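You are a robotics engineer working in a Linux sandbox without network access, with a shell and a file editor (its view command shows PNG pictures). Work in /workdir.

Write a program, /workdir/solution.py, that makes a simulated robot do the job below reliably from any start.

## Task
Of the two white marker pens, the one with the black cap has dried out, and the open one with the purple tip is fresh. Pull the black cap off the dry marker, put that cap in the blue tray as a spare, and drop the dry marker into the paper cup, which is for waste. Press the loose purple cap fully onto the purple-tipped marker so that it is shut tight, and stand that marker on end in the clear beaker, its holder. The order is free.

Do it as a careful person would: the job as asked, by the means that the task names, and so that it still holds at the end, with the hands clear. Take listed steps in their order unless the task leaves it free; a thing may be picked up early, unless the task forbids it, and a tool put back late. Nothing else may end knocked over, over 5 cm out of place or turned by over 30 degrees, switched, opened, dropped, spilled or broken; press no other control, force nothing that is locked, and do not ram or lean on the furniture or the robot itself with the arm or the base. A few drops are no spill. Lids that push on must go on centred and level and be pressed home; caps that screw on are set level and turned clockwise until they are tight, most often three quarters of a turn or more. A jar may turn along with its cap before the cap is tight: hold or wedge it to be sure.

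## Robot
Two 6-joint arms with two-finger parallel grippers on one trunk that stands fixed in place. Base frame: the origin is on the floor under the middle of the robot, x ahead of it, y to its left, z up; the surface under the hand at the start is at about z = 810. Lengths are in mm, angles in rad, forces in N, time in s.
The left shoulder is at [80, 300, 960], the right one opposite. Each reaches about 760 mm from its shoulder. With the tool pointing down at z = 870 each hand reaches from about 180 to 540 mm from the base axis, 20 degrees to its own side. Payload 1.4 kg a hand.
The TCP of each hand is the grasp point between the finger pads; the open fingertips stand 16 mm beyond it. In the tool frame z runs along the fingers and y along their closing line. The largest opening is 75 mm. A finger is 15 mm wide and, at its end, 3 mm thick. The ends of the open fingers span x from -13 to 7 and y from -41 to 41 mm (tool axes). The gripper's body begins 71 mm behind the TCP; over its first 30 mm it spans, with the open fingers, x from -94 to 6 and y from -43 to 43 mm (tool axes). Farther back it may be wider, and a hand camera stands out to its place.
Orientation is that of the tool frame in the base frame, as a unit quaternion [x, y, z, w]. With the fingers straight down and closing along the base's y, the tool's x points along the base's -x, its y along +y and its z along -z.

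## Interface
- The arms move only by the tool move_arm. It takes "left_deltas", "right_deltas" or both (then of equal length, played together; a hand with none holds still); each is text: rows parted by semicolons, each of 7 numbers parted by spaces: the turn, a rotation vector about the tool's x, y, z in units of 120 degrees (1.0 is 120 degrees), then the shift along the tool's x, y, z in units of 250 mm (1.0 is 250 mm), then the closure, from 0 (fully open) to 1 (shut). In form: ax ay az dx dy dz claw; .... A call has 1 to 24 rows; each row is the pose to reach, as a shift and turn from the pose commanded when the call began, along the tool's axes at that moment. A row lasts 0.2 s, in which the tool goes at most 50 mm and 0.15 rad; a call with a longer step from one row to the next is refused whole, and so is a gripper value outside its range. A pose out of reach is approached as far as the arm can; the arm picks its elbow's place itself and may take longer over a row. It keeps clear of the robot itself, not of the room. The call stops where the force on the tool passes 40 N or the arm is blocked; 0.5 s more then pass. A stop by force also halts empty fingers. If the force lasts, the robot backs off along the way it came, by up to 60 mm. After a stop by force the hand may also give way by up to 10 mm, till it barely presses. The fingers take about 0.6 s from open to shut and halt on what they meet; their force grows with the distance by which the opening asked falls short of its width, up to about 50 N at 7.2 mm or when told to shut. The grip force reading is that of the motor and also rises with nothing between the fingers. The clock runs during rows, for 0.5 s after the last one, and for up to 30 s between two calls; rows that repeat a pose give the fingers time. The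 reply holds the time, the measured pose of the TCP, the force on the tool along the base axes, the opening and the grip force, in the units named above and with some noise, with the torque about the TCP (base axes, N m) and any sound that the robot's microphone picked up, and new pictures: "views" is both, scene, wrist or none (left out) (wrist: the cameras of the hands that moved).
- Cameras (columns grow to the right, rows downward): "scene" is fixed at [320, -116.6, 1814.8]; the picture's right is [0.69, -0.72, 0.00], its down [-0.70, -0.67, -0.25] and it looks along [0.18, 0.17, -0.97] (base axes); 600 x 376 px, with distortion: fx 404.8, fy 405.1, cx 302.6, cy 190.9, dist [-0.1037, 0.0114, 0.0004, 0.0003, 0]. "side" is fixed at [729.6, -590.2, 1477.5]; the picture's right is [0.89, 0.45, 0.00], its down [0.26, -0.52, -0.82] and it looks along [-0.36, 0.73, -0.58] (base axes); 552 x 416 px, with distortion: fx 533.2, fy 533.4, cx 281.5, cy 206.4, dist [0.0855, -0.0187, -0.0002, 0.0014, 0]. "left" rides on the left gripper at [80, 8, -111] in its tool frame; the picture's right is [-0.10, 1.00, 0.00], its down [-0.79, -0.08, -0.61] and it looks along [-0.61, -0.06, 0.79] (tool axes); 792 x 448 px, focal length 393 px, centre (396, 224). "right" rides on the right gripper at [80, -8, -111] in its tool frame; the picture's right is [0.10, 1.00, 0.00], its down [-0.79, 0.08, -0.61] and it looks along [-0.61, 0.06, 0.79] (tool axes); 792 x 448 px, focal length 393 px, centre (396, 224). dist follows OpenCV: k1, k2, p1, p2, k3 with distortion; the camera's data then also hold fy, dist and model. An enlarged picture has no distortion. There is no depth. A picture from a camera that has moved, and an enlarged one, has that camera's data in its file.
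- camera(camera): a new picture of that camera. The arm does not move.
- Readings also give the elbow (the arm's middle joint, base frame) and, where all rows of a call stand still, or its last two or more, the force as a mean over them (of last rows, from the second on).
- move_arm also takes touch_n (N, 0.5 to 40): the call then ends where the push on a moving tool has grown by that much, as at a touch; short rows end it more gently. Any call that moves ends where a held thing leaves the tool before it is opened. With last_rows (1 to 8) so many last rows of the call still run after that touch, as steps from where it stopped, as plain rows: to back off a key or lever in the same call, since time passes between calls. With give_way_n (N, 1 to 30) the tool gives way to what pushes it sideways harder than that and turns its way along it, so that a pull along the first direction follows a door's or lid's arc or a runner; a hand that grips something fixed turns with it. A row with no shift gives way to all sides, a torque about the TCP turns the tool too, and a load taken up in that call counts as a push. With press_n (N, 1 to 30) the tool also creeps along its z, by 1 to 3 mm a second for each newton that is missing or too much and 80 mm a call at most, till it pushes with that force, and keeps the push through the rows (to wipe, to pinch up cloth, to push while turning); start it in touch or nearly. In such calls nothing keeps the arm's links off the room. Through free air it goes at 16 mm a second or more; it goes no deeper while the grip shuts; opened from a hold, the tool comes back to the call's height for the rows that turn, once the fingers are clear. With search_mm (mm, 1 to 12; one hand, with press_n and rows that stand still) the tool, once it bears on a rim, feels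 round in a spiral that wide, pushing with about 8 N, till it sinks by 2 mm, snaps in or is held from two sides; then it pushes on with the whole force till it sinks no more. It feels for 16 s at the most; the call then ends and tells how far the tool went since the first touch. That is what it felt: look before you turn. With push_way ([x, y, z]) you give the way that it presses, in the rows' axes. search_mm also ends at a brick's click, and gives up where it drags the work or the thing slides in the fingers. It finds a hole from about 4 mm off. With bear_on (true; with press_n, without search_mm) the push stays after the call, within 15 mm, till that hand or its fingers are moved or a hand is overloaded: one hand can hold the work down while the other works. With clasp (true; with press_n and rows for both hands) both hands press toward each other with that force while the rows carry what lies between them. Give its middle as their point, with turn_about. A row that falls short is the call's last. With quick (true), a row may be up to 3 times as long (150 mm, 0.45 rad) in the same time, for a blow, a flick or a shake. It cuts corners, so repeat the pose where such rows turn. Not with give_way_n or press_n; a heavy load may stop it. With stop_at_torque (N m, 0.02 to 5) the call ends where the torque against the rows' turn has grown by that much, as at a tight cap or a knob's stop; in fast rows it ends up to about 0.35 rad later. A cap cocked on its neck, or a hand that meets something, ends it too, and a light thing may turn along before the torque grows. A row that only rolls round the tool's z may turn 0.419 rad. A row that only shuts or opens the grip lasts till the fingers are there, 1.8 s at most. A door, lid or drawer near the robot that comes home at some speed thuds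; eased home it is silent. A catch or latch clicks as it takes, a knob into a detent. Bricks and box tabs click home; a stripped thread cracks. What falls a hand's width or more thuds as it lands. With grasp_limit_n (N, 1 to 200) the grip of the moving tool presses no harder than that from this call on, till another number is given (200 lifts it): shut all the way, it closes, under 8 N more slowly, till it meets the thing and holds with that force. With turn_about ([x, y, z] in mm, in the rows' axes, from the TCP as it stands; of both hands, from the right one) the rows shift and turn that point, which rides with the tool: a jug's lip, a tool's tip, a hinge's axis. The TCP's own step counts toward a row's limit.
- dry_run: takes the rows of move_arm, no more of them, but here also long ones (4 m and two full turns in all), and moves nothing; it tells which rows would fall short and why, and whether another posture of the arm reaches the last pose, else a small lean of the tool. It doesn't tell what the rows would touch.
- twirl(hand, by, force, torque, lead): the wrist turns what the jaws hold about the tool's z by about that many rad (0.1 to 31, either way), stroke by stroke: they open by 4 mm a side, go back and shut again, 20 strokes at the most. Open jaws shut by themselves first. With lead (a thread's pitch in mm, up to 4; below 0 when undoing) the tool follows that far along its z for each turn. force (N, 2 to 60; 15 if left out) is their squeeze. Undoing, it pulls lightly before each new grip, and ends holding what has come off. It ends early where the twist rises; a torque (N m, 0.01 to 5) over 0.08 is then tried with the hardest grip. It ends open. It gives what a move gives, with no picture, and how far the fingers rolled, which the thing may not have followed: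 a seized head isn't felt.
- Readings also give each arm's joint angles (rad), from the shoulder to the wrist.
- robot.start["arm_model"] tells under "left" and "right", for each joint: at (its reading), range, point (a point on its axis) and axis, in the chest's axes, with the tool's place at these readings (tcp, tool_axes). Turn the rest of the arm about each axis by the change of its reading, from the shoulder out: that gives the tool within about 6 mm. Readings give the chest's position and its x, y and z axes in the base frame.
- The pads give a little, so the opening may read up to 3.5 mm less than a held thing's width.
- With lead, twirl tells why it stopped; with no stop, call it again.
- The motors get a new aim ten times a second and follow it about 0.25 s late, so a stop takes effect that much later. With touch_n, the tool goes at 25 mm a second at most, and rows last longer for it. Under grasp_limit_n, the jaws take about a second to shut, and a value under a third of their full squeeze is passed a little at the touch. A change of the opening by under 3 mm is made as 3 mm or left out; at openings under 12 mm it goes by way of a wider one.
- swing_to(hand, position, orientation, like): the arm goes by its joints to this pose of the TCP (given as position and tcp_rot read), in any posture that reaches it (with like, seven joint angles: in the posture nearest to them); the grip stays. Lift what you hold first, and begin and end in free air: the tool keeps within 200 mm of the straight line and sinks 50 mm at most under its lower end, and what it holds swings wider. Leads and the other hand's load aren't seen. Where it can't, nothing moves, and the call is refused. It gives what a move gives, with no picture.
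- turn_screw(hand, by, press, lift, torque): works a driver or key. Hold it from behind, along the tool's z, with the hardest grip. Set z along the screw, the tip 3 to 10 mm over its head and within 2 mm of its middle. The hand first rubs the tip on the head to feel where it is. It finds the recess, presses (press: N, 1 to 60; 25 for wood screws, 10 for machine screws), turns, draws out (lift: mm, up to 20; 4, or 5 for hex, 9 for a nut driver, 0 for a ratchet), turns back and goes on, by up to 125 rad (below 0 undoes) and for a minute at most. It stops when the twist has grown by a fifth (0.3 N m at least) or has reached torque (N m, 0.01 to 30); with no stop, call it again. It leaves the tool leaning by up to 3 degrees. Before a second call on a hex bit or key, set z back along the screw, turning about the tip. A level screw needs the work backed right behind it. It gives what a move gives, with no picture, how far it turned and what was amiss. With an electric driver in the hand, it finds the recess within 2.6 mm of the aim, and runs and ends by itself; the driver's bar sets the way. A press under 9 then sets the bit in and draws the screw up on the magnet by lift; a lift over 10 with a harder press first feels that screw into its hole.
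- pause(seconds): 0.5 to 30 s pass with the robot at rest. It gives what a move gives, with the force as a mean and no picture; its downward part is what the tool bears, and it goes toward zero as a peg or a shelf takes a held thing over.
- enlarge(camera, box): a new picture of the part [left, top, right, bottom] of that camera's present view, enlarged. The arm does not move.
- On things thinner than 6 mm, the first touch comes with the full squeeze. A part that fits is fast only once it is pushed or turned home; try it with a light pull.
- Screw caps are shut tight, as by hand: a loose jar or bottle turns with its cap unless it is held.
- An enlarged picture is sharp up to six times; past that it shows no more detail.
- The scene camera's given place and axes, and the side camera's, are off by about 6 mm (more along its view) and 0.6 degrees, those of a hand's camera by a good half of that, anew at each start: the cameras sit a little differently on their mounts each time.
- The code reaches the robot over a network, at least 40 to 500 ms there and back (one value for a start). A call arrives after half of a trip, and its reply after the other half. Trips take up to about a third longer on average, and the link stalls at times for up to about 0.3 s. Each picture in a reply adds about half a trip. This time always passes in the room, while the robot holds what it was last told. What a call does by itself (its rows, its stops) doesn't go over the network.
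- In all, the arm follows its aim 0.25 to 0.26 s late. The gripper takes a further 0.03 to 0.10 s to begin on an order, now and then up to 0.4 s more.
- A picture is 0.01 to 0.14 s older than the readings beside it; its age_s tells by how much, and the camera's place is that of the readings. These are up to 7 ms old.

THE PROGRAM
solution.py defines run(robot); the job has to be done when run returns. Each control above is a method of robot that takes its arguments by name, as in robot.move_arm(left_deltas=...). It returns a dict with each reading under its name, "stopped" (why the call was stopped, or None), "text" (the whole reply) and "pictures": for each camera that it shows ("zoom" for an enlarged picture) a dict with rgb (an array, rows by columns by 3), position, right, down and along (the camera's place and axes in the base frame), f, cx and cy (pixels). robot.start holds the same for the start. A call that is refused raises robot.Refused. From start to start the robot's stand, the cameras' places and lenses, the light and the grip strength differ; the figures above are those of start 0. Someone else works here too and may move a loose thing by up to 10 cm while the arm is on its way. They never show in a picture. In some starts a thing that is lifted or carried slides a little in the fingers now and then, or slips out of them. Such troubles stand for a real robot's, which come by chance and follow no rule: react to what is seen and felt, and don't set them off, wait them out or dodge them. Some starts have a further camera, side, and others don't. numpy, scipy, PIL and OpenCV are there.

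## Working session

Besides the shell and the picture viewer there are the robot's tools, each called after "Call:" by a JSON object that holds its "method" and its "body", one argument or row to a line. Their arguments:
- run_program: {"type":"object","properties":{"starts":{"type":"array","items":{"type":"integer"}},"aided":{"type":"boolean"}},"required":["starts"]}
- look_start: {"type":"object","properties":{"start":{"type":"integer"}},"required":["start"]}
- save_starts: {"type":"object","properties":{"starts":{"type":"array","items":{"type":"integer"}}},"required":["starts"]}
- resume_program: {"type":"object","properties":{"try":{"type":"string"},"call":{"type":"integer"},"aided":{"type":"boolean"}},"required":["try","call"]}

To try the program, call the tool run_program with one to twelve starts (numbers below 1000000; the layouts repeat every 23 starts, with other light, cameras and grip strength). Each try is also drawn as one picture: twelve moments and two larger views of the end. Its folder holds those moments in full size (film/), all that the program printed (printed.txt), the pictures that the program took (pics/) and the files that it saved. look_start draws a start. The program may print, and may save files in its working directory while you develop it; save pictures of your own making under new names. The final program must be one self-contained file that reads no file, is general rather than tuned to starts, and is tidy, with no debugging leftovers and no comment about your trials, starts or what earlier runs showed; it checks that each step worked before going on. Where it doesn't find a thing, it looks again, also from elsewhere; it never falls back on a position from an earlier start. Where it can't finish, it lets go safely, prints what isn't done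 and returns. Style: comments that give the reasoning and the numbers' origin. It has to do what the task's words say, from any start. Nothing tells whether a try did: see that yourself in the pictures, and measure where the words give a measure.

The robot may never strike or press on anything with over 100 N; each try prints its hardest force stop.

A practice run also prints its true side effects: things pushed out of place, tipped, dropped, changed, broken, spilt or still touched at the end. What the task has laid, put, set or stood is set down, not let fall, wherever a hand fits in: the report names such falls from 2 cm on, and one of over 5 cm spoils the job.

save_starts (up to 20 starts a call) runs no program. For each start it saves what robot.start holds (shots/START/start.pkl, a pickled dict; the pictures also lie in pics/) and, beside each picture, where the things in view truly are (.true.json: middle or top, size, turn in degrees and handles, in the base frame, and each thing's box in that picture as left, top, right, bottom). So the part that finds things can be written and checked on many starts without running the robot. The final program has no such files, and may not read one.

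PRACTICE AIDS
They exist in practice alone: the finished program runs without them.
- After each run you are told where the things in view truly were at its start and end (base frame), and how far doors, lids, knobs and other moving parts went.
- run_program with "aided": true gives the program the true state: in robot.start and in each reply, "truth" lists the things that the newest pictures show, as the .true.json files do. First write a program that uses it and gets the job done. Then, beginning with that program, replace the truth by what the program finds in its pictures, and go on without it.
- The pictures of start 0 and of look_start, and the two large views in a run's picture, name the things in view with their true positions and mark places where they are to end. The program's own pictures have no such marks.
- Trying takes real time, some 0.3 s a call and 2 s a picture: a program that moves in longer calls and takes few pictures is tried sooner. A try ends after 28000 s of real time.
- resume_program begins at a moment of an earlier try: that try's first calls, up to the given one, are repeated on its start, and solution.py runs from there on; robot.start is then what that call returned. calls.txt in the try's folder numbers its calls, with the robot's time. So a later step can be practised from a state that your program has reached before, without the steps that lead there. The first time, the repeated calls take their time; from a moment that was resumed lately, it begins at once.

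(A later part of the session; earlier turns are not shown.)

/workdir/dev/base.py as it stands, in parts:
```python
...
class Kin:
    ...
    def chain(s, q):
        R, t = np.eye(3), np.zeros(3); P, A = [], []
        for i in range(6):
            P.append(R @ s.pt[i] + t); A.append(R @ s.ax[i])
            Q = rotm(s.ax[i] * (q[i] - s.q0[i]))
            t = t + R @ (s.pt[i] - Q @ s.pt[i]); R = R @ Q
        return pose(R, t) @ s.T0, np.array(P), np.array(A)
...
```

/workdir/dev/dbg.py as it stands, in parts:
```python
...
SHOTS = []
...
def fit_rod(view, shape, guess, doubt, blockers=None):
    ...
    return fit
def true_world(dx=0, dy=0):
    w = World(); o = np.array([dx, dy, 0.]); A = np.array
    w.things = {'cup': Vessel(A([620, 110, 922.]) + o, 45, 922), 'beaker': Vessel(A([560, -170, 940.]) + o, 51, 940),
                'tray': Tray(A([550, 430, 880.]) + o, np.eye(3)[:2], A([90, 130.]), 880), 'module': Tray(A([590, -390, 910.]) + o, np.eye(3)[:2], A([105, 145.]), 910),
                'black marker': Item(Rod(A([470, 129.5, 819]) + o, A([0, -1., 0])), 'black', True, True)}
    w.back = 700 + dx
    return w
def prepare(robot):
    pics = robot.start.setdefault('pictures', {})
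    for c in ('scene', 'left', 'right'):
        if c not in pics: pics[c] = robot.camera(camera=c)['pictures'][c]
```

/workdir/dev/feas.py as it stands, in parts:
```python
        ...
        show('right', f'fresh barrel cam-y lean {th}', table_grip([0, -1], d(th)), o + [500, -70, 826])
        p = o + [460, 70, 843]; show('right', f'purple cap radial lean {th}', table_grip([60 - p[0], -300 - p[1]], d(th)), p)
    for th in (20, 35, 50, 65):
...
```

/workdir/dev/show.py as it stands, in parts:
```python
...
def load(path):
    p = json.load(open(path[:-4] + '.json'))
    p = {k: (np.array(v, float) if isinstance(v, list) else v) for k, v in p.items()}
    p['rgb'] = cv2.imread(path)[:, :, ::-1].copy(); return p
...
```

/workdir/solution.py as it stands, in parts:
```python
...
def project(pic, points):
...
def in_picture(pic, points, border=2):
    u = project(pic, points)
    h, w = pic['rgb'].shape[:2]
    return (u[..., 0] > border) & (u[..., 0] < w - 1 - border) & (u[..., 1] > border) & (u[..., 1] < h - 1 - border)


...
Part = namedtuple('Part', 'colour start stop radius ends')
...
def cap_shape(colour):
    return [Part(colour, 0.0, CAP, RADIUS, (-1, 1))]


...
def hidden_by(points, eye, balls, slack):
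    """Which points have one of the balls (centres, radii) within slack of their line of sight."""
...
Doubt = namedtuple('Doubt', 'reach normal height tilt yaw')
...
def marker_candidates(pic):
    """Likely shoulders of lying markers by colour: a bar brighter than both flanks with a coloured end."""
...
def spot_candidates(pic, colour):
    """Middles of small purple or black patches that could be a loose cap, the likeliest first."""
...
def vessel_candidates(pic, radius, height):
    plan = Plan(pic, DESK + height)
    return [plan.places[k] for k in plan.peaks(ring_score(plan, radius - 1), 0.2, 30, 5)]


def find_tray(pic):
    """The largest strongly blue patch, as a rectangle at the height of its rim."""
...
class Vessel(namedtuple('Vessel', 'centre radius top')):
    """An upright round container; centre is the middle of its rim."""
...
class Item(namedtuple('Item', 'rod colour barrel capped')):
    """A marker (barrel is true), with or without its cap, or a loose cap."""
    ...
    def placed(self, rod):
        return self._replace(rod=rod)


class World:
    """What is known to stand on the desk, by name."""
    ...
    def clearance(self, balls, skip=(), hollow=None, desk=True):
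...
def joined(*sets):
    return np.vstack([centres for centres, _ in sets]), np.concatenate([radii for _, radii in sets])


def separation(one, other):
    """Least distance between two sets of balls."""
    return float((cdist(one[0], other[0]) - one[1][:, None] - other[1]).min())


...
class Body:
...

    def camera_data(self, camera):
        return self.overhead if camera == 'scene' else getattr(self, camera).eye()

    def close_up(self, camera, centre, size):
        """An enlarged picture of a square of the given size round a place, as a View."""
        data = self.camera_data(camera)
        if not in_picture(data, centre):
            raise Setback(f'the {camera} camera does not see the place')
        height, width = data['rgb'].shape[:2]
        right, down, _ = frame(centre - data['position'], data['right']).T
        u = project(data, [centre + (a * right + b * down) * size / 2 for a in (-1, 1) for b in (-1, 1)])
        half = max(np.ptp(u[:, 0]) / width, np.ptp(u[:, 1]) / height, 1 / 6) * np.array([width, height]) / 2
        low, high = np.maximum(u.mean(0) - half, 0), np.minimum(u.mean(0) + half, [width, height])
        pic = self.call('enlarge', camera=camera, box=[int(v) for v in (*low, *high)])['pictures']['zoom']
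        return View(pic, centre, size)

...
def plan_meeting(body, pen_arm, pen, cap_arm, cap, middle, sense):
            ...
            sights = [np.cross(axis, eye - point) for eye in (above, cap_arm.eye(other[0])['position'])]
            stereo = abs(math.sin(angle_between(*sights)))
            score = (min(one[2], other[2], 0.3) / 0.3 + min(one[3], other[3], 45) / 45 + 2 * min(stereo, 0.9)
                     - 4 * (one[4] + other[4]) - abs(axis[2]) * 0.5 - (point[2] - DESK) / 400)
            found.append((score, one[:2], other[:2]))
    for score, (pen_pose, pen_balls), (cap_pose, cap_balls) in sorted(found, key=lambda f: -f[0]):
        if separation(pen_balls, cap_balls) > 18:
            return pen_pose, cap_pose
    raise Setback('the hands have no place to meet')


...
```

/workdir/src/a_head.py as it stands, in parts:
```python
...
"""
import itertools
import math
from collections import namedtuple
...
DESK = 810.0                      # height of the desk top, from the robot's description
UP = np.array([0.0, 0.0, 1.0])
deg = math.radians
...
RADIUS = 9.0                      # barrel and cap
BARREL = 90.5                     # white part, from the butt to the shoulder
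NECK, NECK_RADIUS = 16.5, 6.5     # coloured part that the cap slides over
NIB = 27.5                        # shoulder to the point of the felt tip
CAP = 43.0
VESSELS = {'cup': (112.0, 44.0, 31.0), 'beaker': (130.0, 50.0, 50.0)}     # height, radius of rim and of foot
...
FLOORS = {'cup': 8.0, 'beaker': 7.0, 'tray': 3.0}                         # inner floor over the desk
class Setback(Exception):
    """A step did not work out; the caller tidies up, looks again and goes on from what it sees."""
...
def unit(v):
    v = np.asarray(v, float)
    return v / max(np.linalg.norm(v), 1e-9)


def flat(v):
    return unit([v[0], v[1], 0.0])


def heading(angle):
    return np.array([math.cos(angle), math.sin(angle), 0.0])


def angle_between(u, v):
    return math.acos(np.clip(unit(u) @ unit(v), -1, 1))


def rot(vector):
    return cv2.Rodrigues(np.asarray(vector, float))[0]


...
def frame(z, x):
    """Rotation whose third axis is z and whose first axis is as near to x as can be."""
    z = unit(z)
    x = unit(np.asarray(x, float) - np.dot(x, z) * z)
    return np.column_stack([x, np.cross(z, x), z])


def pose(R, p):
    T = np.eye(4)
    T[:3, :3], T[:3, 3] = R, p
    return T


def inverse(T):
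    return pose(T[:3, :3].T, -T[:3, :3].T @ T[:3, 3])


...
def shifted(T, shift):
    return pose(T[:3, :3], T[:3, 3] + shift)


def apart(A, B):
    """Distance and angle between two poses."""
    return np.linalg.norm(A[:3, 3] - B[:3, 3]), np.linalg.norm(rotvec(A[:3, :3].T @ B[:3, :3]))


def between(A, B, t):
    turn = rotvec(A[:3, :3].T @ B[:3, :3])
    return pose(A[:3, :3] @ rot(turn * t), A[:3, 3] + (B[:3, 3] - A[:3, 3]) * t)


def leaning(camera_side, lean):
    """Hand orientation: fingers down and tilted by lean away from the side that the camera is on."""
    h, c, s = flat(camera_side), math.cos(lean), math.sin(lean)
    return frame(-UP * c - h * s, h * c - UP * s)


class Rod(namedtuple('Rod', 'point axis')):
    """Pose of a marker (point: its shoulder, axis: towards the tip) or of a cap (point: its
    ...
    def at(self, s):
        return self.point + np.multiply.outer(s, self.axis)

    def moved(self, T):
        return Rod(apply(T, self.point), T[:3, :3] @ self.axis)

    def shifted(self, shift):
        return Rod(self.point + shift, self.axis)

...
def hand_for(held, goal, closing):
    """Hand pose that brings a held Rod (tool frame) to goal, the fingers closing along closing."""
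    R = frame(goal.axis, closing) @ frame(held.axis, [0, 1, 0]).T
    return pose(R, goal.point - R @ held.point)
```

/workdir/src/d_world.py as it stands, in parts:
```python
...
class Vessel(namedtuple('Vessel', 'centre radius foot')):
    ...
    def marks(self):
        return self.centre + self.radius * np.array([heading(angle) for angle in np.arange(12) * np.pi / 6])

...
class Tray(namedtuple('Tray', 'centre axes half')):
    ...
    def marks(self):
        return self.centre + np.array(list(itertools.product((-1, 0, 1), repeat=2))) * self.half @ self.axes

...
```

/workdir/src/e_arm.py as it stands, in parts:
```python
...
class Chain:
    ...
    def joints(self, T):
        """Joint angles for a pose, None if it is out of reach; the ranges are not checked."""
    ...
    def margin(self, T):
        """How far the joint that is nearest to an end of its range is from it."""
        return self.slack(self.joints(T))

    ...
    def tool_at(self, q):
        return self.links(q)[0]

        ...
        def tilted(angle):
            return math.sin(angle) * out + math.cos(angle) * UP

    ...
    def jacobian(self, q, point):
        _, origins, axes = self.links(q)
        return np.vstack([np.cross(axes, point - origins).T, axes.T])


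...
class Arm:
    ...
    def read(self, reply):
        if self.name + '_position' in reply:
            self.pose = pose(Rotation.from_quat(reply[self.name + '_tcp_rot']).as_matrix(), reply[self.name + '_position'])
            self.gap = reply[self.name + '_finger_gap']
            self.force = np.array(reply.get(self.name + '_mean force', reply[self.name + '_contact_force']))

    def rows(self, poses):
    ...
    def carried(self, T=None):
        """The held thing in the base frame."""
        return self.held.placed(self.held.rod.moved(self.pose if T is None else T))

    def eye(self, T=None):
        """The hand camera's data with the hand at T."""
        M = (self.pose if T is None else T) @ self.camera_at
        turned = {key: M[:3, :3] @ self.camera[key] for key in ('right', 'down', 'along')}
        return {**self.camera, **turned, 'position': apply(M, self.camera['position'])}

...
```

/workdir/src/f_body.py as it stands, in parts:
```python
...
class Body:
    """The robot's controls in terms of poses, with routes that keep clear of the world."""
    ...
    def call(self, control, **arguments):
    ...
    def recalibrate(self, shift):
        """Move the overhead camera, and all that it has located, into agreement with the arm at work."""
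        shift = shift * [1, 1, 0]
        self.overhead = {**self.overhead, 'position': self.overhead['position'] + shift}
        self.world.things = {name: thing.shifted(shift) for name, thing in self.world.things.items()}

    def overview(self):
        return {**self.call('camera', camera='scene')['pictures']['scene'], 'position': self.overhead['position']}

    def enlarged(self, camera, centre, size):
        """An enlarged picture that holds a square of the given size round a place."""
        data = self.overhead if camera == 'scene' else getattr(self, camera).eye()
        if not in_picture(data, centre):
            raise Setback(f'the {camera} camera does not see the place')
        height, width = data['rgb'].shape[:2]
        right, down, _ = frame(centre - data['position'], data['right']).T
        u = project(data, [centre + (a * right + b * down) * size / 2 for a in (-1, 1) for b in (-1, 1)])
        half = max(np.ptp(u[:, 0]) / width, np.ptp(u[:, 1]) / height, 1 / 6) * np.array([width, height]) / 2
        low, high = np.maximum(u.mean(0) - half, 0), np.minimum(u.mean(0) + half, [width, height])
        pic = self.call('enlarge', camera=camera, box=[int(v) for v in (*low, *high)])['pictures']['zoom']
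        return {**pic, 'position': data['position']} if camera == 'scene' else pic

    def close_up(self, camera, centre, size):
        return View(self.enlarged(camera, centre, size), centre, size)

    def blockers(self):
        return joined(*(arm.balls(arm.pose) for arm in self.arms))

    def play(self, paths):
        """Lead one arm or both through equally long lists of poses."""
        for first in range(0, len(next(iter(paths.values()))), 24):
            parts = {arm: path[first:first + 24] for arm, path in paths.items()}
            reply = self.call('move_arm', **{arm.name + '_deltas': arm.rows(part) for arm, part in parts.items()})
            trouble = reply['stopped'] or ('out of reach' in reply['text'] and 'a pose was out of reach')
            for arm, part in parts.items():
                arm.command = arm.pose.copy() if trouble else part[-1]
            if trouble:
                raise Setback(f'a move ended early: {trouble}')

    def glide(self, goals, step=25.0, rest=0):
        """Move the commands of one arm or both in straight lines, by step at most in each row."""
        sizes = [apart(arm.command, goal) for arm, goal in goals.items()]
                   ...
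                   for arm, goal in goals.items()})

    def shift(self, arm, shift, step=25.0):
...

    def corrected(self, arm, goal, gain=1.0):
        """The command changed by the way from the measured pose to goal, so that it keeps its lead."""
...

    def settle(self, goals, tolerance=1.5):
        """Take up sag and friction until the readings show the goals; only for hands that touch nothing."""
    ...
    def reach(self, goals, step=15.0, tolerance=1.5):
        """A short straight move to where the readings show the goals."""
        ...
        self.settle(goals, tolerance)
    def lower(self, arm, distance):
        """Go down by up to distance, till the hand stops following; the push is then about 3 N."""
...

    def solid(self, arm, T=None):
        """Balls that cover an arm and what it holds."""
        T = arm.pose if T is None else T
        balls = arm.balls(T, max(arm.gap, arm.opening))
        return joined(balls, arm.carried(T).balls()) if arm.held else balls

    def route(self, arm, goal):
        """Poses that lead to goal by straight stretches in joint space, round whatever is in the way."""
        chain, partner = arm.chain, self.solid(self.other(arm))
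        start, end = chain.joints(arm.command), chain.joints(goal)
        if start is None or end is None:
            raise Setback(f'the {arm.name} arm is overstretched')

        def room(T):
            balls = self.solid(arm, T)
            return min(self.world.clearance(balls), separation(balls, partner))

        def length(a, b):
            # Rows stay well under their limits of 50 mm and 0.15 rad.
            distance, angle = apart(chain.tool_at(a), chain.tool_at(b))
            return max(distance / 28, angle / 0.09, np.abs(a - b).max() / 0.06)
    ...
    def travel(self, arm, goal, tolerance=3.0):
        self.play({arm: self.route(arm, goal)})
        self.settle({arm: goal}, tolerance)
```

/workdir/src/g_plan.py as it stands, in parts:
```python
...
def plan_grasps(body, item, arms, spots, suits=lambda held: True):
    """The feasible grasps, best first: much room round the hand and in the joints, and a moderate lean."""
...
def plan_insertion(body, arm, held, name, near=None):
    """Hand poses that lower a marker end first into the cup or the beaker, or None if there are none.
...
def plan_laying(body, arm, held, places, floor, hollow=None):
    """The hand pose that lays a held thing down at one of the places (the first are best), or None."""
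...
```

```bash
cd /workdir; cat > src/h_couple.py <<'E'
# ---------------------------------------------------------------- a marker in one hand, its cap in the other

FORCE = 30.0                      # push fits take up to about 25 N; a call stops at 40 N
FLEX = 0.7                        # mm per N by which the two arms together give way without their readings showing it


def plan_meeting(body, pen_arm, pen, cap_arm, cap, middle, sense):
    """Poses, by arm, that hold marker and cap on one line, to push (sense 1) or to pull (-1); None if there are none.

    Wanted are room in the joints even under load, room for the hands to spring back, a free sight
    from above, and a camera on the cap's hand that sees the joint from a second direction.
    """
    above = body.overhead['position']
    lying = [thing.balls()[0] for thing in body.world.things.values() if isinstance(thing, Item)]
    found = []

    def options(arm, held, line, outward, watch):
        e1, e2, _ = frame(line.axis, UP).T
        for roll in np.arange(18) * np.pi / 9 + body.random.uniform(0, np.pi / 9):
            T = hand_for(held.rod, line, math.cos(roll) * e1 + math.sin(roll) * e2)
            q = arm.chain.joints(T)
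            if arm.chain.slack(q) < 0.15:
                continue
            strained = arm.strained(q, line.point, -sense * FORCE * outward)
            away = arm.chain.joints(shifted(T, 55 * outward))
            slack = min(map(arm.chain.slack, (q, strained, away)))
            if slack > 0.08:
                balls = arm.balls(T, 2 * RADIUS)
                swept = [body.solid(arm, arm.chain.tool_at(k), held) for k in [q, away] + [strained] * (sense < 0)]
                room = body.world.clearance(joined(*swept))
                if room > 22:
                    yield T, balls, min(slack, 0.3) / 0.3, min(room, 45) / 45, hidden_by(watch, above, balls, 10).mean()

    for _ in range(150):
        point = middle + body.random.uniform([-25, -80, 60], [50, 80, 190])
        axis = rot(body.random.uniform([-0.35, 0, -0.7], [0.35, 0, 0.7])) @ [0, -pen_arm.side, 0]
        line = Rod(point, axis)
        watch = line.at(np.array([-45, -30, -15, 0, 8]))
        if not in_picture(body.overhead, watch, 25).all():
            continue
        # Another marker in the background would add false edges.
        backdrop = any(hidden_by(centres, above, (watch, np.full(len(watch), 20.0)), 0).any() for centres in lying)
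        pens = list(options(pen_arm, pen, line, -axis, watch))
        for one, other in itertools.product(pens, options(cap_arm, cap, line, axis, watch) if pens else []):
            score = min(one[2], other[2]) + min(one[3], other[3]) - abs(axis[2]) / 2 - (point[2] - DESK) / 200
            if sense > 0:
                sights = [np.cross(axis, eye - point) for eye in (above, cap_arm.eye(other[0])['position'])]
                score += 2 * min(math.sin(angle_between(*sights)), 0.9) - 4 * (one[4] + other[4]) - backdrop
            found.append((score, one[:2], other[:2]))
    for _, (pen_pose, pen_balls), (cap_pose, cap_balls) in sorted(found, key=lambda f: -f[0])[:400]:
        if separation(pen_balls, cap_balls) > 20:
            return {pen_arm: pen_pose, cap_arm: cap_pose}
    return None


class Coupling:
    """Two hands that hold a marker and its cap on one line."""

    def __init__(self, body, pen_arm, cap_arm):
        self.body, self.pen, self.cap = body, pen_arm, cap_arm
        self.errors = {}                          # by camera: where it shows the cap, less where that is thought to be
        self.mark_rest()

    def mark_rest(self):
        """Note the poses, and the commands' lead over them, while the hands bear no load."""
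        self.line, self.rest, self.closing = self.cap.carried().rod, self.cap.pose.copy(), self.pen.pose[:3, 1].copy()
        self.lead = {arm: arm.angles(arm.command) - arm.angles(arm.pose) for arm in (self.pen, self.cap)}

    def misfit(self):
        """The gap from shoulder to mouth, and how far the neck's end is off the cap's axis."""
        pen, cap = self.pen.carried().rod, self.cap.carried().rod
        aside = pen.at(NECK) - cap.point
        return (cap.point - pen.point) @ cap.axis, aside - (aside @ cap.axis) * cap.axis

    def gap(self):
        return self.misfit()[0]

    def measure(self):
        """Find from two cameras how the marker lies relative to the cap.

        Each camera sees both from the same wrong place, so its own error drops out of the difference.
        """
        pen, cap = self.pen.carried().rod, self.cap.carried().rod
        colour, gap = self.cap.held.colour, self.gap()
        front = [Part('white', -40, 0, RADIUS, (), (1,)), Part(colour, 0, NECK - 1, NECK_RADIUS, (), (-1,))]
        rows, shifts, normals, turns, leans = [], [], [], [], []
        for camera in (self.cap.name, 'scene'):
            known, own = camera in self.errors, camera == self.cap.name
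            error = self.errors.get(camera, np.zeros(3))
            centres, radii = self.pen.balls(self.pen.pose) if own else self.body.blockers()
            view = self.body.close_up(camera, (pen.at(-35) + cap.at(CAP)) / 2 + error, gap + (110 if known else 135))
            doubt = Doubt(10 if known else 24, None, 4 if own else 1, 0.02, 0.11)
            # The pads hold the cap square to the closing line, which is the turn that the hand's camera would see.
            in_hand = Doubt(4 if known else 14, None, 3, 0.03, 0)
            seen_cap = fit_rod(view, cap_shape(colour), cap.shifted(error), in_hand if own else doubt, (centres + error, radii))
            error = seen_cap.rod.point - cap.point
            seen_pen = fit_rod(view, front, pen.shifted(error), doubt, (centres + error, radii))
            if min(seen_cap.quality, seen_pen.quality) < 0.35:
                self.errors = {}
                raise Setback(f'the {camera} camera does not show marker and cap clearly')
            self.errors[camera] = error
            sight = unit(seen_cap.rod.point - view.eye)
            normal = unit(np.cross(sight, cap.axis))
            for direction in (normal, 0.5 * np.cross(normal, sight)):       # ends are seen less exactly than sides
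                rows.append(direction)
                shifts.append(direction @ (seen_pen.rod.at(NECK) - seen_cap.rod.point))
            normals.append(normal)
            turns.append(normal @ (seen_pen.rod.axis - seen_cap.rod.axis))
            leans.append(normal @ (seen_cap.rod.axis - cap.axis))
        offset = np.linalg.lstsq(rows, shifts, rcond=None)[0]
        turn, lean = np.linalg.lstsq(normals, np.transpose([turns, leans]), rcond=0.2)[0].T
        in_hand = self.errors[self.cap.name]
        cap = Rod(cap.point + in_hand, unit(cap.axis + lean))
        self.errors = {camera: error - in_hand for camera, error in self.errors.items()}
        axis = unit(cap.axis + turn)
        self.cap.believe(cap)
        self.pen.believe(Rod(cap.point + offset - NECK * axis, axis))

    def pen_pose(self, gap, aside=0.0, tilt=0.0):
        """The pose of the marker's hand that leaves a gap, the neck's end off to one side and the axis tilted."""
        axis = unit(self.line.axis + tilt)
        return hand_for(self.pen.held.rod, Rod(self.line.at(NECK - gap) + aside - NECK * axis, axis), self.closing)

    def drive(self, gap, push, aside=0.0, tilt=0.0, sideways=0.0):
        """Aim at such a pose while the marker presses on the cap with push along the line, plus sideways.

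        The joints are springs. Aiming them past their places by torque over stiffness makes equal
        and opposite forces without bending the hands out of line. Returns the gap as read.
        """
        force = push * self.line.axis + sideways
        self.body.glide({arm: arm.chain.tool_at(arm.strained(arm.angles(T), self.line.point, sign * force) + self.lead[arm])
                         for arm, T, sign in ((self.pen, self.pen_pose(gap, aside, tilt), 1), (self.cap, self.rest, -1))},
                        step=12.0, rest=1)
        self.body.check_grips()
        return self.gap()

    def hold_at(self, gap, aside=0.0, tilt=0.0):
        self.mark_rest()
        self.body.reach({self.pen: self.pen_pose(gap, aside, tilt)}, step=8.0, tolerance=0.9)
        self.body.check_grips()
        self.measure()

    def enter(self, turn):
        """Try to get the neck into the cap, from one side; tells whether it went in.

        The fit is far closer than the arms can aim. So the neck comes in tilted by 8 degrees, which lets
        its leading edge dip into the mouth; slid sideways, that edge meets the wall where the two are centred.
        """
        e1, e2, _ = frame(self.line.axis, UP).T
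        leading = math.cos(turn) * e1 + math.sin(turn) * e2
        aside, tilt = -1.8 * leading, -0.14 * leading
        # The felt tip must pass the mouth first, so get on the line while it is still outside.
        for gap in (NIB + 8, NECK + 5):
            for _ in range(3):
                if self.gap() > gap - 4:
                    self.hold_at(gap, aside * (gap < NIB), tilt)
                if np.linalg.norm(self.misfit()[1] - aside * (gap < NIB)) < 2.0:
                    break
        self.mark_rest()
        self.body.reach({self.pen: self.pen_pose(NECK + 2, aside, tilt)}, step=8.0, tolerance=0.9)
        self.mark_rest()
        self.drive(NECK - 0.5, 0, aside, tilt)
        self.drive(NECK - 1.5, 2, aside, tilt)
        for slide in (1.5, 3.0):
            gap = self.drive(NECK - 3, 2.5, 0.0, tilt, slide * leading)
        for share in (0.6, 0.3, 0.0):
            gap = self.drive(max(gap - 1, 7), 3, 0.0, share * tilt, 3 * share * leading)
        gap = self.drive(max(gap - 1, 0), 4)
        if gap < 5:
            return True
        self.drive(NECK, 0)
        self.drive(NECK + 8, 0)
        self.drive(NIB + 8, 0)
        self.measure()
        return False

    def press(self):
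        """Press the cap home with the full force and let up again."""
        gap = self.gap()
        for push in (8, 15, 21, 26, FORCE, FORCE, 15, 0):
            gap = self.drive(min(gap, 3) if push > 15 else min(gap, 3) * (push == 8) - 0.5 * FLEX * push, push)

    def holds(self):
        """Whether the two stay together under 3 N of pull: less than the weakest fit takes, but a loose cap slides off."""
        before = self.gap()
        for _ in range(2):
            gap = self.drive(self.gap(), -3)
        together = gap - before < 3 * FLEX + 7
        self.drive(before if together else gap, 0)
        return together

    def pull(self):
        """Pull ever harder until the two part, since the hands then spring back by as much as they were loaded."""
        start = gap = self.gap()
        for pull in np.arange(3, FORCE + 3, 2.0):
            gap = self.drive(min(gap, start + FLEX * pull), -pull)
            if gap - start > FLEX * pull + NECK:
                self.drive(max(gap, NIB + 20), 0)
                return True
        self.drive(start + FLEX * 15, -15)
        self.drive(start, 0)
        return False


E
python - <<'E'
s=open('/workdir/src/e_arm.py').read()
s=s.replace('''            self.force = np.array(reply.get(self.name + '_mean force', reply[self.name + '_contact_force']))
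''','''            self.load = np.r_[reply[self.name + '_contact_force'], 1000 * np.array(reply[self.name + '_wrist_torque'])]

    def angles(self, T):
        q = self.chain.joints(T)
        if q is None:
            raise Setback(f'the {self.name} arm is overstretched')
        return q

    def guess_command(self):
        """After a call that ended early: the command that explains the pose and the load on the tool."""
        q = self.chain.joints(self.pose)
        if q is None:
            return self.pose
        return self.chain.tool_at(q - self.chain.jacobian(q, self.pose[:3, 3]).T @ self.load / self.STIFFNESS)
''')
s=s.replace('''    def eye(self''','''    def believe(self, rod):
        """Take the held thing to lie at rod (base frame)."""
        self.held = self.held.placed(rod.moved(inverse(self.pose)))

    def eye(self''')
open('/workdir/src/e_arm.py','w').write(s)

s=open('/workdir/src/f_body.py').read()
s=s.replace("arm.command = arm.pose.copy() if trouble else part[-1]","arm.command = arm.guess_command() if trouble else part[-1]")
s=s.replace('''    def solid(self, arm, T=None):
        """Balls that cover an arm and what it holds."""
        T = arm.pose if T is None else T
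        balls = arm.balls(T, max(arm.gap, arm.opening))
        return joined(balls, arm.carried(T).balls()) if arm.held else balls
''','''    def check_grips(self):
        """Notice things that have slipped out: the fingers read 16 to 18 mm on a barrel or cap."""
        lost = [arm for arm in self.arms if arm.held and arm.gap < 11]
        names = ' and the '.join(arm.held.name for arm in lost)
        for arm in lost:
            arm.held = None
        if lost:
            raise Setback(f'the {names} slipped out of the fingers')

    def solid(self, arm, T=None, held=None):
        """Balls that cover an arm and what it holds."""
        T, held = arm.pose if T is None else T, held or arm.held
        if held:
            return joined(arm.balls(T, 2 * RADIUS), held.placed(held.rod.moved(T)).balls())
        return arm.balls(T, max(arm.gap, arm.opening))
''')
s=s.replace('''        start, end = chain.joints(arm.command), chain.joints(goal)
        if start is None or end is None:
            raise Setback(f'the {arm.name} arm is overstretched')
''','''        start, end = arm.angles(arm.command), arm.angles(goal)
''')
s=s.replace('''        self.play({arm: self.route(arm, goal)})
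        self.settle({arm: goal}, tolerance)
''','''        self.play({arm: self.route(arm, goal)})
        self.settle({arm: goal}, tolerance)
        self.check_grips()
''')
open('/workdir/src/f_body.py','w').write(s)
E
cat > src/i_lookout.py <<'E'
# ---------------------------------------------------------------- keeping the world up to date

class Lookout:
    """Finds the things on the desk: a rough search in a whole picture, then a fit in an enlarged one."""

    CLEAR = 0.62                                  # quality from which a fit is believed

    def __init__(self, body):
        self.body, self.world = body, body.world
        self.blemishes = None                     # dark spots that were there from the start

    def hidden(self, thing, balls=None):
        """The share of a thing that the arms hide from above."""
        return hidden_by(thing.marks(), self.body.overhead['position'], balls or self.body.blockers(), 12).mean()

    def survey(self, names, camera='scene', skip=lambda thing: False):
        """Look for the named things. What the arms hide keeps its place; what is not found is forgotten."""
        pic = self.body.overview() if camera == 'scene' else self.body.picture(camera)
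        markers = functools.cache(lambda: marker_candidates(pic))
        for name in names:
            old = self.world.things.get(name)
            if old is not None and (camera != 'scene' or self.hidden(old) > 0.2):
                continue
            colour, _, kind = name.rpartition(' ')
            if kind == 'tray':
                found = [find_tray(pic)]
            elif kind == 'marker':
                found = self.markers(camera, colour, markers, old)
            elif kind == 'cap':
                found = self.caps(camera, colour, pic, old)
            else:
                found = self.vessels(camera, name, pic, old)
            self.world.things.pop(name, None)
            for thing in found:
                if thing is not None and not skip(thing):
                    self.world.things[name] = thing
                    break
        if self.blemishes is None:
            self.blemishes = [project(pic, spot) for spot in spot_candidates(pic, 'black')]

    def vessel_at(self, camera, name, guess):
        height, radius, foot = VESSELS[name]
        if not in_picture(self.body.camera_data(camera), guess):
            return None
        centre, clarity, warmth = fit_rim(self.body.enlarged(camera, guess, 170), guess, radius)
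        # The paper cup is cream inside, while the desk shows through the beaker.
        if clarity > 0.3 and (warmth > 0.06) == (name == 'cup'):
            return Vessel(centre, radius, foot)
        return None

    def vessels(self, camera, name, pic, old):
        if old is not None:
            yield self.vessel_at(camera, name, old.centre)
        for guess in vessel_candidates(pic, VESSELS[name][1], VESSELS[name][0]):
            yield self.vessel_at(camera, name, guess)

    def best_fit(self, camera, items, reach):
        """Of several things that may lie at one place, the one that fits best, if it fits well."""
        if not in_picture(self.body.camera_data(camera), items[0].centre):
            return None
        view = self.body.close_up(camera, items[0].centre, np.ptp(items[0].span) + 2 * reach + 30)
        fits = [(fit_rod(view, item.shape, item.rod, Doubt(reach, UP, 0.3, 0.005, 0.0 if item.standing else 0.14),
                         self.body.blockers()), item) for item in items]
        fit, item = max(fits, key=lambda pair: pair[0].quality)
        return item.placed(fit.rod) if fit.quality > self.CLEAR else None

    def markers(self, camera, colour, candidates, old):
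        if old is not None:
            yield self.best_fit(camera, [old], 10)
        for rod in candidates()[colour]:
            yield self.best_fit(camera, [Item(rod, colour, True, capped) for capped in (True, False)], 12)

    def caps(self, camera, colour, pic, old):
        if old is not None:
            yield self.best_fit(camera, [old], 8)
        marker = self.world.things.get(colour + ' marker')
        for spot in spot_candidates(pic, colour)[:40]:
            u = project(pic, spot)
            if camera == 'scene' and colour == 'black' and any(np.linalg.norm(u - other) < 4 for other in self.blemishes or []):
                continue
            middle = np.r_[spot[:2], DESK + RADIUS]
            rods = [Rod(np.r_[spot[:2], DESK], UP)] + [Rod(middle - CAP / 2 * heading(a), heading(a)) for a in np.arange(12) * np.pi / 12]
            if marker is not None and marker.distance(spot[None])[0] < 2:
                continue
            yield self.best_fit(camera, [Item(rod, colour, False, True) for rod in rods], 10)

    def sight(self, arm, item):
        """The thing as the hand's camera shows it from close by."""
        view = self.body.close_up(arm.name, item.centre, np.ptp(item.span) + 70)
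        fit = fit_rod(view, item.shape, item.rod, Doubt(24, UP, 6, 0.06, 0.11), arm.balls(arm.pose))
        if fit.quality < 0.45:
            raise Setback(f'the {item.name} is no longer where it was')
        return item.placed(fit.rod)


E
cat > src/j_job.py <<'E'
# ---------------------------------------------------------------- the job

HOMES = {'purple marker': 'beaker', 'black cap': 'tray', 'black marker': 'cup'}


class Job:
    """Looks, takes the step that is due, and looks again, so that a setback only costs a round."""

    def __init__(self, robot):
        self.world = World()
        self.body = Body(robot, self.world)
        self.lookout = Lookout(self.body)
        self.done = set()                         # names of the things that are in their homes
        self.tight = False                        # whether the purple cap has been pressed home and tried
        self.middle = None                        # a place on the desk that both arms reach

    # ---- getting out of the way

    def park(self, arm):
        """Swing an arm out to its side, where it hides nothing on the desk from above."""
        out = heading(arm.side * deg(60))
        goal = pose(leaning(-out, deg(10)), np.r_[(arm.chain.foot + 240 * out)[:2], 975])
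        if apart(arm.pose, goal)[0] > 40:
            self.body.travel(arm, goal, tolerance=40)

    def stand_by(self, arm, needed=None):
        """Make way for the other arm. A hand that holds something waits low over the desk, in case that slips out."""
        if not arm.held:
            return self.park(arm)
        if needed is not None and separation(self.body.solid(arm), needed) > 70:
            return None
        options = []
        for y, z, turn, lean in itertools.product((200, 250, 300, 350), (890, 925, 960), (-1, -0.5, 0, 0.5, 1), (10, 30, 50)):
            place = np.array([self.middle[0] - 25, arm.side * y, z])
            T = pose(leaning(rot(turn * UP) @ (arm.chain.foot - place), deg(lean)), place)
            if arm.chain.margin(T) > 0.15:
                balls = self.body.solid(arm, T)
                room = min(self.world.clearance(balls), 40)
                if needed is not None:
                    room = min(room, separation(balls, needed) - 25)
                options.append((room - z / 6 - 8 * apart(arm.pose, T)[1], T))
        return self.body.travel(arm, max(options, key=lambda option: option[0])[1], tolerance=8)

    def back_off(self, arm, distance, directions):
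        """Go straight by the one of the directions that leaves most room."""
        def merit(direction):
            T = shifted(arm.command, distance * direction)
            return min(arm.chain.margin(T), 0.06) * 1000 + min(self.world.clearance(arm.balls(T)), 25)

        self.body.shift(arm, distance * max(map(unit, directions), key=merit), step=15)

    def let_go(self, arm, directions):
        self.body.grip(arm, 32)
        arm.held = None
        self.back_off(arm, 55, directions)

    # ---- single things

    def pick(self, item, grasp):
        body, arm = self.body, grasp.arm
        above = shifted(grasp.pose(item), HOVER * UP)
        self.stand_by(body.other(arm), joined(arm.balls(above), arm.balls(grasp.pose(item))))
        arm.opening = grasp.opening
        body.travel(arm, above)
        try:
            for height in (25, 0):
                seen = self.lookout.sight(arm, item)
                # The overhead camera is off by up to 20 mm, and by the same for all things.
                body.recalibrate(seen.rod.at(grasp.spot) - item.rod.at(grasp.spot))
                item = self.world.things[item.name]
                if not item.standing:
                    axis = flat(seen.rod.axis)
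                    item = item.placed(Rod(item.rod.at(grasp.spot) - grasp.spot * axis, axis))
                goal = grasp.pose(item)
                body.reach({arm: shifted(goal, (height or 8 * (not item.standing)) * UP)}, tolerance=2)
            if not item.standing:
                body.lower(arm, 15)
                if arm.pose[2, 3] > goal[2, 3] + 9:
                    raise Setback(f'the fingers landed on the {item.name}')
            body.grip(arm, 0)
            if not 13 < arm.gap < 21:
                body.grip(arm, grasp.opening)
                raise Setback(f'the fingers missed the {item.name}')
            arm.held = grasp.held(item)
        finally:
            self.world.things.pop(item.name)
            body.shift(arm, (above[2, 3] + 10 - arm.command[2, 3]) * UP, step=15)
        body.check_grips()

    def lay_down(self, arm, goal, height):
        """Lower the hand from over goal until the thing or a finger touches, and let go."""
        self.body.reach({arm: shifted(goal, 12 * UP)}, tolerance=4)
        self.body.lower(arm, 22)
        self.body.check_grips()
        self.body.grip(arm, 32)
        arm.held = None
        self.body.shift(arm, height * UP, step=15)

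    def put_aside(self, arm):
        """Lay what a hand holds on a free part of the desk that both arms reach."""
        places = [self.middle + [x, y, 0] for y in (0, 40, -40, 80, -80, 130, -130) for x in (0, 40)]
        goal = plan_laying(self.body, arm, arm.held, places, DESK)
        if goal is None:
            raise Setback(f'no place to lay the {arm.held.name}')
        self.stand_by(self.body.other(arm), arm.balls(goal))
        self.body.travel(arm, shifted(goal, HOVER * UP))
        self.lay_down(arm, goal, HOVER + 10)

    def plan_delivery(self, arm, held):
        """The poses by which a hand brings a thing into its home, from over it to down in it, or None."""
        home = HOMES[held.name]
        if home != 'tray':
            return plan_insertion(self.body, arm, held, home)
        tray = self.world.things[home]
        towards = flat(arm.chain.foot - tray.centre)
        goal = plan_laying(self.body, arm, held, [tray.centre + d * towards for d in (0, 20, 40)], DESK + FLOORS[home], home)
        return None if goal is None else [shifted(goal, 95 * UP), goal]

    def locate_held(self, arm):
        """Check from above how a held marker hangs, and where the arm really is."""
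        item = arm.carried()
        view = self.body.close_up('scene', item.centre, 190)
        fit = fit_rod(view, item.shape, item.rod, Doubt(20, None, 1, 0.03, 0.16), self.body.blockers())
        if fit.quality > 0.55:
            grip = (arm.pose[:3, 3] - item.rod.point) @ item.rod.axis
            error = (fit.rod.at(grip) - item.rod.at(grip)) * [1, 1, 0]
            self.body.recalibrate(-error)
            arm.believe(fit.rod.shifted(-error))

    def confirm(self, arm, name):
        """Make sure that a vessel still stands where it did, drawing the hand aside if that hides it."""
        vessel = self.world.things[name]
        if self.lookout.hidden(vessel) > 0.25:
            poses = [shifted(arm.pose, d * heading(a)) for d in (50, 90, 130, 170) for a in np.arange(8) * np.pi / 4]
            for T in poses:
                if (arm.chain.margin(T) > 0.1 and self.lookout.hidden(vessel, arm.balls(T)) < 0.2
                        and self.world.clearance(self.body.solid(arm, T)) > 20):
                    self.body.travel(arm, T, tolerance=20)
                    break
        seen = self.lookout.vessel_at('scene', name, vessel.centre)
        if seen is None:
            del self.world.things[name]
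            raise Setback(f'the {name} is no longer where it was')
        self.world.things[name] = seen

    def deliver(self, arm):
        body, name = self.body, arm.held.name
        home = HOMES[name]
        path = self.plan_delivery(arm, arm.held)
        if path is None:
            return self.put_aside(arm)            # for the other arm, or for a better grasp
        self.stand_by(body.other(arm), joined(arm.balls(path[0]), arm.balls(path[-1])))
        body.travel(arm, path[0])
        if home == 'tray':
            self.lay_down(arm, path[-1], 100)
        else:
            self.locate_held(arm)
            self.confirm(arm, home)
            path = plan_insertion(body, arm, arm.held, home, path[0])
            if path is None:
                raise Setback(f'no way into the {home}')
            body.travel(arm, path[0])
            for first in range(1, len(path), 4):
                part = path[first:first + 4]
                body.play({arm: [body.corrected(arm, between(A, B, t)) for A, B in zip(path[first - 1:], part) for t in (0.5, 1)]})
                body.settle({arm: part[-1]}, 4)
            body.lower(arm, 22 if home == 'beaker' else 6)
            body.check_grips()
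            back = -arm.pose[:3, 2]
            self.let_go(arm, [UP + back, UP, back])
        self.done.add(name)
        return None

    # ---- marker and cap together

    def shut(self, pen_arm, cap_arm):
        """Put the cap that one hand holds on the marker in the other."""
        poses = plan_meeting(self.body, pen_arm, pen_arm.held, cap_arm, cap_arm.held, self.middle, 1)
        if poses is None:
            return self.put_aside(cap_arm)
        start = shifted(poses[pen_arm], -55 * cap_arm.carried(poses[cap_arm]).rod.axis)
        self.stand_by(cap_arm, self.body.solid(pen_arm, start))
        self.body.travel(pen_arm, start)
        self.body.travel(cap_arm, poses[cap_arm])
        coupling = Coupling(self.body, pen_arm, cap_arm)
        coupling.measure()
        for turn in np.arange(5) * 2.4:
            if coupling.enter(turn):
                coupling.press()
                if coupling.holds():
                    coupling.press()
                    self.tight = True
                    return self.hand_over(pen_arm, cap_arm)
        raise Setback('the purple cap did not go on')

    def hand_over(self, giver, keeper):
        """Leave a capped marker that both hands hold to one of them."""
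        keeper.held = keeper.held._replace(barrel=True, capped=True)
        self.let_go(giver, [-giver.pose[:3, 2]])

    def take_barrel(self, cap_arm, sense):
        """With the free hand, take the barrel of a marker that hangs by its cap."""
        body, pen_arm = self.body, self.body.other(cap_arm)
        whole = cap_arm.held
        cap = whole._replace(barrel=False)
        for slant in np.radians([60, 45, 75, 30]):
            axis = np.array([math.sin(slant), 0, math.cos(slant)])
            pen = whole._replace(rod=Rod([-3, 0, 2] + (BARREL - 18) * axis, axis), capped=sense > 0)
            if slant == deg(30) or self.plan_delivery(pen_arm, pen):
                poses = plan_meeting(body, pen_arm, pen, cap_arm, cap, self.middle, sense)
                if poses:
                    break
        else:
            raise Setback('the hands have no place to meet')
        body.travel(cap_arm, poses[cap_arm])
        line, closing = cap_arm.carried().rod, poses[pen_arm][:3, 1]
        pen_arm.opening = 50
        body.travel(pen_arm, hand_for(pen.rod, line.shifted(-50 * line.axis), closing))
        barrel = [Part('white', -BARREL, -10, RADIUS, (-1,), ())]
        for distance in (25, 0):
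            view = body.close_up(pen_arm.name, line.at(-55), 150)
            fit = fit_rod(view, barrel, line, Doubt(20, None, 6, 0.03, 0.11), body.blockers())
            if fit.quality < 0.45:
                raise Setback(f'the barrel of the {whole.name} is not where it should be')
            line = fit.rod
            body.reach({pen_arm: hand_for(pen.rod, line.shifted(-distance * line.axis), closing)}, tolerance=2)
        body.check_grips()
        body.grip(pen_arm, 0)
        if not 13 < pen_arm.gap < 21:
            self.let_go(pen_arm, [-line.axis])
            raise Setback(f'the fingers missed the barrel of the {whole.name}')
        pen_arm.held, cap_arm.held = pen, cap
        return Coupling(body, pen_arm, cap_arm)

    def uncap(self, cap_arm):
        coupling = self.take_barrel(cap_arm, -1)
        pen = coupling.pen.held
        coupling.pen.believe(cap_arm.carried().rod)
        parted = coupling.pull()
        coupling.pen.held = pen
        if not parted:
            self.hand_over(coupling.pen, cap_arm)
            raise Setback('the black cap did not come off')

    # ---- what to do next

    def holder(self, name):
        return next((arm for arm in self.body.arms if arm.held and arm.held.name == name), None)

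    def known(self, name):
        return self.holder(name).held if self.holder(name) else self.world.things.get(name)

    def wanted(self):
        """The things that should be found on the desk."""
        names = ['cup', 'beaker', 'tray', 'black marker', 'purple marker']
        for colour in ('black', 'purple'):
            marker = self.known(colour + ' marker')
            if not (marker and marker.capped) and not (colour == 'purple' and 'purple marker' in self.done):
                names.append(colour + ' cap')
        return [name for name in names if name not in self.done and not self.holder(name)]

    def look(self):
        self.lookout.survey([name for name in self.wanted() if not name.endswith('cap')])
        self.lookout.survey([name for name in self.wanted() if name.endswith('cap')])
        things = self.world.things
        self.world.back = max(thing.marks()[:, 0].max() for thing in things.values()) + 45
        if self.middle is None:
            self.middle = np.r_[np.mean([thing.centre[0] for thing in things.values() if isinstance(thing, Item)]) - 10, 10, DESK]

    def nearer_arm(self, name):
        return min(self.body.arms, key=lambda arm: np.linalg.norm(arm.chain.foot - self.world.things[name].centre))

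    def step(self):
        things = self.world.things
        for arm in self.body.arms:
            held = arm.held
            if held and (held.name == 'black cap' or held.barrel and held.capped == (held.colour == 'purple')):
                return self.deliver(arm)
        if 'purple marker' not in self.done:
            cap_arm = self.holder('purple cap') or self.nearer_arm('beaker')
            pen_arm = self.body.other(cap_arm)
            if not cap_arm.held:
                return self.pick(things['purple cap'], plan_grasps(self.body, things['purple cap'], [cap_arm], [30])[0])
            if not pen_arm.held:
                return self.pick(things['purple marker'], plan_grasps(self.body, things['purple marker'], [pen_arm], [-68, -55, -42])[0])
            return self.shut(pen_arm, cap_arm)
        arm = self.nearer_arm('tray')
        if not arm.held:
            return self.pick(things['black marker'], plan_grasps(self.body, things['black marker'], [arm], [24])[0])
        return self.uncap(arm)

    def work(self):
        self.body.glide({arm: shifted(arm.command, 80 * UP) for arm in self.body.arms})
        for arm in self.body.arms:
            self.park(arm)
        for _ in range(14):
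            if self.done == set(HOMES):
                break
            try:
                self.look()
                self.step()
            except Setback as setback:
                print('Setback:', setback)
                break
        for arm in self.body.arms:
            self.park(arm)


def run(robot):
    Job(robot).work()
E
python - <<'E'
s=open('/workdir/src/f_body.py').read()
s=s.replace('''    def overview(self):
        return {**self.call('camera', camera='scene')['pictures']['scene'], 'position': self.overhead['position']}
''','''    def camera_data(self, camera):
        return self.overhead if camera == 'scene' else getattr(self, camera).eye()

    def picture(self, camera):
        pic = self.call('camera', camera=camera)['pictures'][camera]
        return {**pic, 'position': self.overhead['position']} if camera == 'scene' else pic
''').replace("        data = self.overhead if camera == 'scene' else getattr(self, camera).eye()\n","        data = self.camera_data(camera)\n")
open('/workdir/src/f_body.py','w').write(s)
s=open('/workdir/src/i_lookout.py').read()
s=s.replace("pic = self.body.overview() if camera == 'scene' else self.body.picture(camera)","pic = self.body.picture(camera)")
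open('/workdir/src/i_lookout.py','w').write(s)
s=open('/workdir/src/a_head.py').read()
s=s.replace("import itertools\n","import functools\nimport itertools\n")
open('/workdir/src/a_head.py','w').write(s)

s=open('/workdir/dev/dbg.py').read()
a=s.index('def true_world'); b=s.index('def prepare')
s=s[:a]+s[b:]+'''
import time, builtins
TRACE = open('trace.txt', 'w'); CALLS = [0]; T0 = time.time(); TRUTH = {}
def log(*a): builtins.print('[%d %.0fs]' % (CALLS[0], time.time() - T0), *a, file=TRACE, flush=True)
def print(*a): builtins.print('[%d]' % CALLS[0], *a); log('PRINT', *a)
_call = Body.call
def _call2(self, control, **kw):
    CALLS[0] += 1
    r = _call(self, control, **kw)
    odd = [l for l in r['text'].split('\\n') if not l.startswith(('left', 'right', 'clock', 'chest')) and l.strip() and 'picture' not in l]
    if control == 'move_arm' and (odd or r['stopped']): log('  TEXT', r['stopped'], odd)
    if r.get('truth'): TRUTH['t'] = r['truth']
    return r
Body.call = _call2
def brief(x):
    if isinstance(x, Arm): return x.name
    if isinstance(x, Item): return '%s%s %s %s' % (x.name, '+' if x.capped and x.barrel else '', x.rod.point.round(1), x.rod.axis.round(2))
    if isinstance(x, Grasp): return 'grasp(%s turn %.0f lean %.0f s %.0f o %d)' % (x.arm.name, np.degrees(x.turn), np.degrees(x.lean), x.spot, x.opening)
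    if isinstance(x, Vessel): return str(x.centre.round(1))
    if isinstance(x, Tray): return '%s %s' % (x.centre.round(), x.half.round())
    if isinstance(x, np.ndarray): return ('T%s z%s x%s' % (x[:3, 3].round(1), x[:3, 2].round(2), x[:3, 0].round(2))) if x.shape == (4, 4) else str(x.round(2)) if x.size < 7 else '..'
    if isinstance(x, float): return '%.2f' % x
    if isinstance(x, (str, int, bool, type(None))): return str(x)
    if isinstance(x, dict): return ' '.join('%s:%s' % (brief(k), brief(v)) for k, v in x.items())
    if isinstance(x, list) and x: return '[%d: %s .. %s]' % (len(x), brief(x[0]), brief(x[-1]))
    return ''
DEPTH = [0]
def traced(owner, name, after=None):
    f = owner[name] if isinstance(owner, dict) else getattr(owner, name)
    def g(*a, **k):
        pad = '  ' * DEPTH[0]; head = name + ' ' + ' '.join(filter(None, map(brief, a)))
        if isinstance(a[0], Job): log(pad + head); head = '/' + name
        DEPTH[0] += 1
        try: r = f(*a, **k)
        except Setback as e: log(pad + head, '!!', e); raise
        finally: DEPTH[0] -= 1
        if head[0] != '/' or after: log(pad + head, '->', brief(r), after(*a) if after else '')
        return r
    if isinstance(owner, dict): owner[name] = g
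    else: setattr(owner, name, g)
for n in ('pick', 'deliver', 'put_aside', 'shut', 'uncap', 'take_barrel', 'stand_by', 'locate_held', 'confirm', 'hand_over'): traced(Job, n)
traced(Job, 'look', lambda j: brief(j.world.things) + ' fit#%d' % len(SHOTS))
for n in ('plan_grasps', 'plan_insertion', 'plan_laying', 'plan_meeting'): traced(globals(), n)
traced(Body, 'travel', lambda b, a, T, *_: 'off %.1f' % apart(a.pose, T)[0]); traced(Body, 'recalibrate')
traced(Body, 'lower', lambda b, a, d: '%s lag %s F %s' % (a.pose[:3, 3], (a.pose - a.command)[:3, 3], a.load[:3]))
traced(Body, 'grip', lambda b, a, o: '%s %s' % (a.gap, a.pose[:3, 3]))
traced(Lookout, 'sight', lambda *a: 'fit#%d' % (len(SHOTS) - 1))
traced(Coupling, 'measure', lambda c: 'gap %.1f aside %s angle %.1f fit#%d' % (*c.misfit(), np.degrees(angle_between(c.pen.carried().rod.axis, c.cap.carried().rod.axis)), len(SHOTS) - 1))
traced(Coupling, 'drive', lambda c, *a: 'aside %s ang %.1f F %s %s' % (c.misfit()[1].round(1), np.degrees(angle_between(c.pen.carried().rod.axis, c.cap.carried().rod.axis)), c.pen.load[:3], c.cap.load[:3]))
for n in ('enter', 'holds', 'pull'): traced(Coupling, n)
_rim = fit_rim
def fit_rim(pic, guess, radius):
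    r = _rim(pic, guess, radius); log('      rim', radius, r[0], 'clarity %.2f warmth %.2f' % r[1:]); return r
'''
open('/workdir/dev/dbg.py','w').write(s)
E
cat > mk.sh <<'E'
cat src/[a-j]_*.py dev/dbg.py "$@" > solution.py
E
sh mk.sh; python -c "import ast;ast.parse(open('/workdir/solution.py').read())"; python -m pyflakes solution.py 2>&1 | head
```

```text
python3.13: No module named pyflakes
```

Call:
{"method": "run_program", "body": {
  "starts": [0],
  "aided": true
}}

```text
start 0: the program ran to its end; ended at 70 s after 41 calls; force stops 0; side effects: board marker/cap is still touched; picture: runs/015_start0/film.png
truly, at the start (base frame, mm): marker middle [470.0, 161.0, 819.0], turned 0.0 degrees; paper cup middle [620.0, 110.0, 866.0], turned 0.0 degrees; marker middle [500.0, -89.0, 819.0], turned 0.0 degrees; beaker middle [560.0, -170.0, 875.0], turned 0.0 degrees; parts tray middle [550.0, 430.0, 845.0], turned 90.0 degrees; experiment module middle [590.0, -390.0, 860.0], turned 0.0 degrees; marker cap middle [470.0, 108.0, 819.0], turned 0.0 degrees; marker cap middle [460.0, 70.0, 831.0], turned 0.0 degrees; first desk left drawer middle [542.0, 370.0, 691.0], slid to 0.0 (shut 0.0, open 320.0); first desk right drawer middle [542.0, -230.0, 691.0], slid to 0.0 (shut 0.0, open 320.0); first power console voltage knob middle [751.0, 330.0, 925.0], turned to -0.0 degrees (shut 0.0, open 228.0); first power console direct voltage knob middle [751.0, -280.0, 930.0], turned to 0.0 degrees (shut 0.0, open 240.0); first power console direct current switch middle [755.0, -180.0, 910.0], turned to -7.0 degrees (shut -7.0, open 7.0); first power console start button middle [755.0, 522.0, 890.0], slid to -0.0 (shut 0.0, open 3.0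)
truly, at the end (base frame, mm): marker middle [470.0, 161.0, 819.0], turned 0.0 degrees; paper cup middle [620.0, 110.0, 866.0], turned 0.0 degrees; marker middle [500.0, -89.0, 819.0], turned 0.0 degrees; beaker middle [585.0, -122.0, 875.0], turned 1.0 degrees; marker cap middle [183.0, -507.0, 961.0], turned -120.0 degrees; parts tray middle [550.0, 430.0, 845.0], turned 90.0 degrees; fuse holder middle [459.0, -347.0, 680.0], turned -90.0 degrees; experiment module middle [590.0, -390.0, 860.0], turned 0.0 degrees
truly, parts that move: first desk left drawer slides from 0 (shut) to 320 (open) mm: 0 at the start, 0 to 0 on the way, 0 at the end; first desk right drawer slides from 0 (shut) to 320 (open) mm: 0 at the start, 0 to 0 on the way, 0 at the end; first power console voltage knob turns from 0 (shut) to 228 (open) degrees: -0 at the start, -0 to -0 on the way, -0 at the end; first power console direct voltage knob turns from 0 (shut) to 240 (open) degrees: 0 at the start, 0 to 0 on the way, 0 at the end; first power console direct current switch turns from -7 (shut) to 7 (open) degrees: -7 at the start, -7 to -7 on the way, -7 at the end; first power console start button slides from 0 (shut) to 3 (open) mm: -0 at the start, -0 to -0 on the way, -0 at the end; first milliammeter input switch turns from -7 (shut) to 7 (open) degrees: -7 at the start, -7 to -7 on the way, -7 at the end; first voltmeter input switch turns from -7 (shut) to 7 (open) degrees: -7 at the start, -7 to -7 on the way, -7 at the end
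[38] Setback: the purple marker is no longer where it was
```

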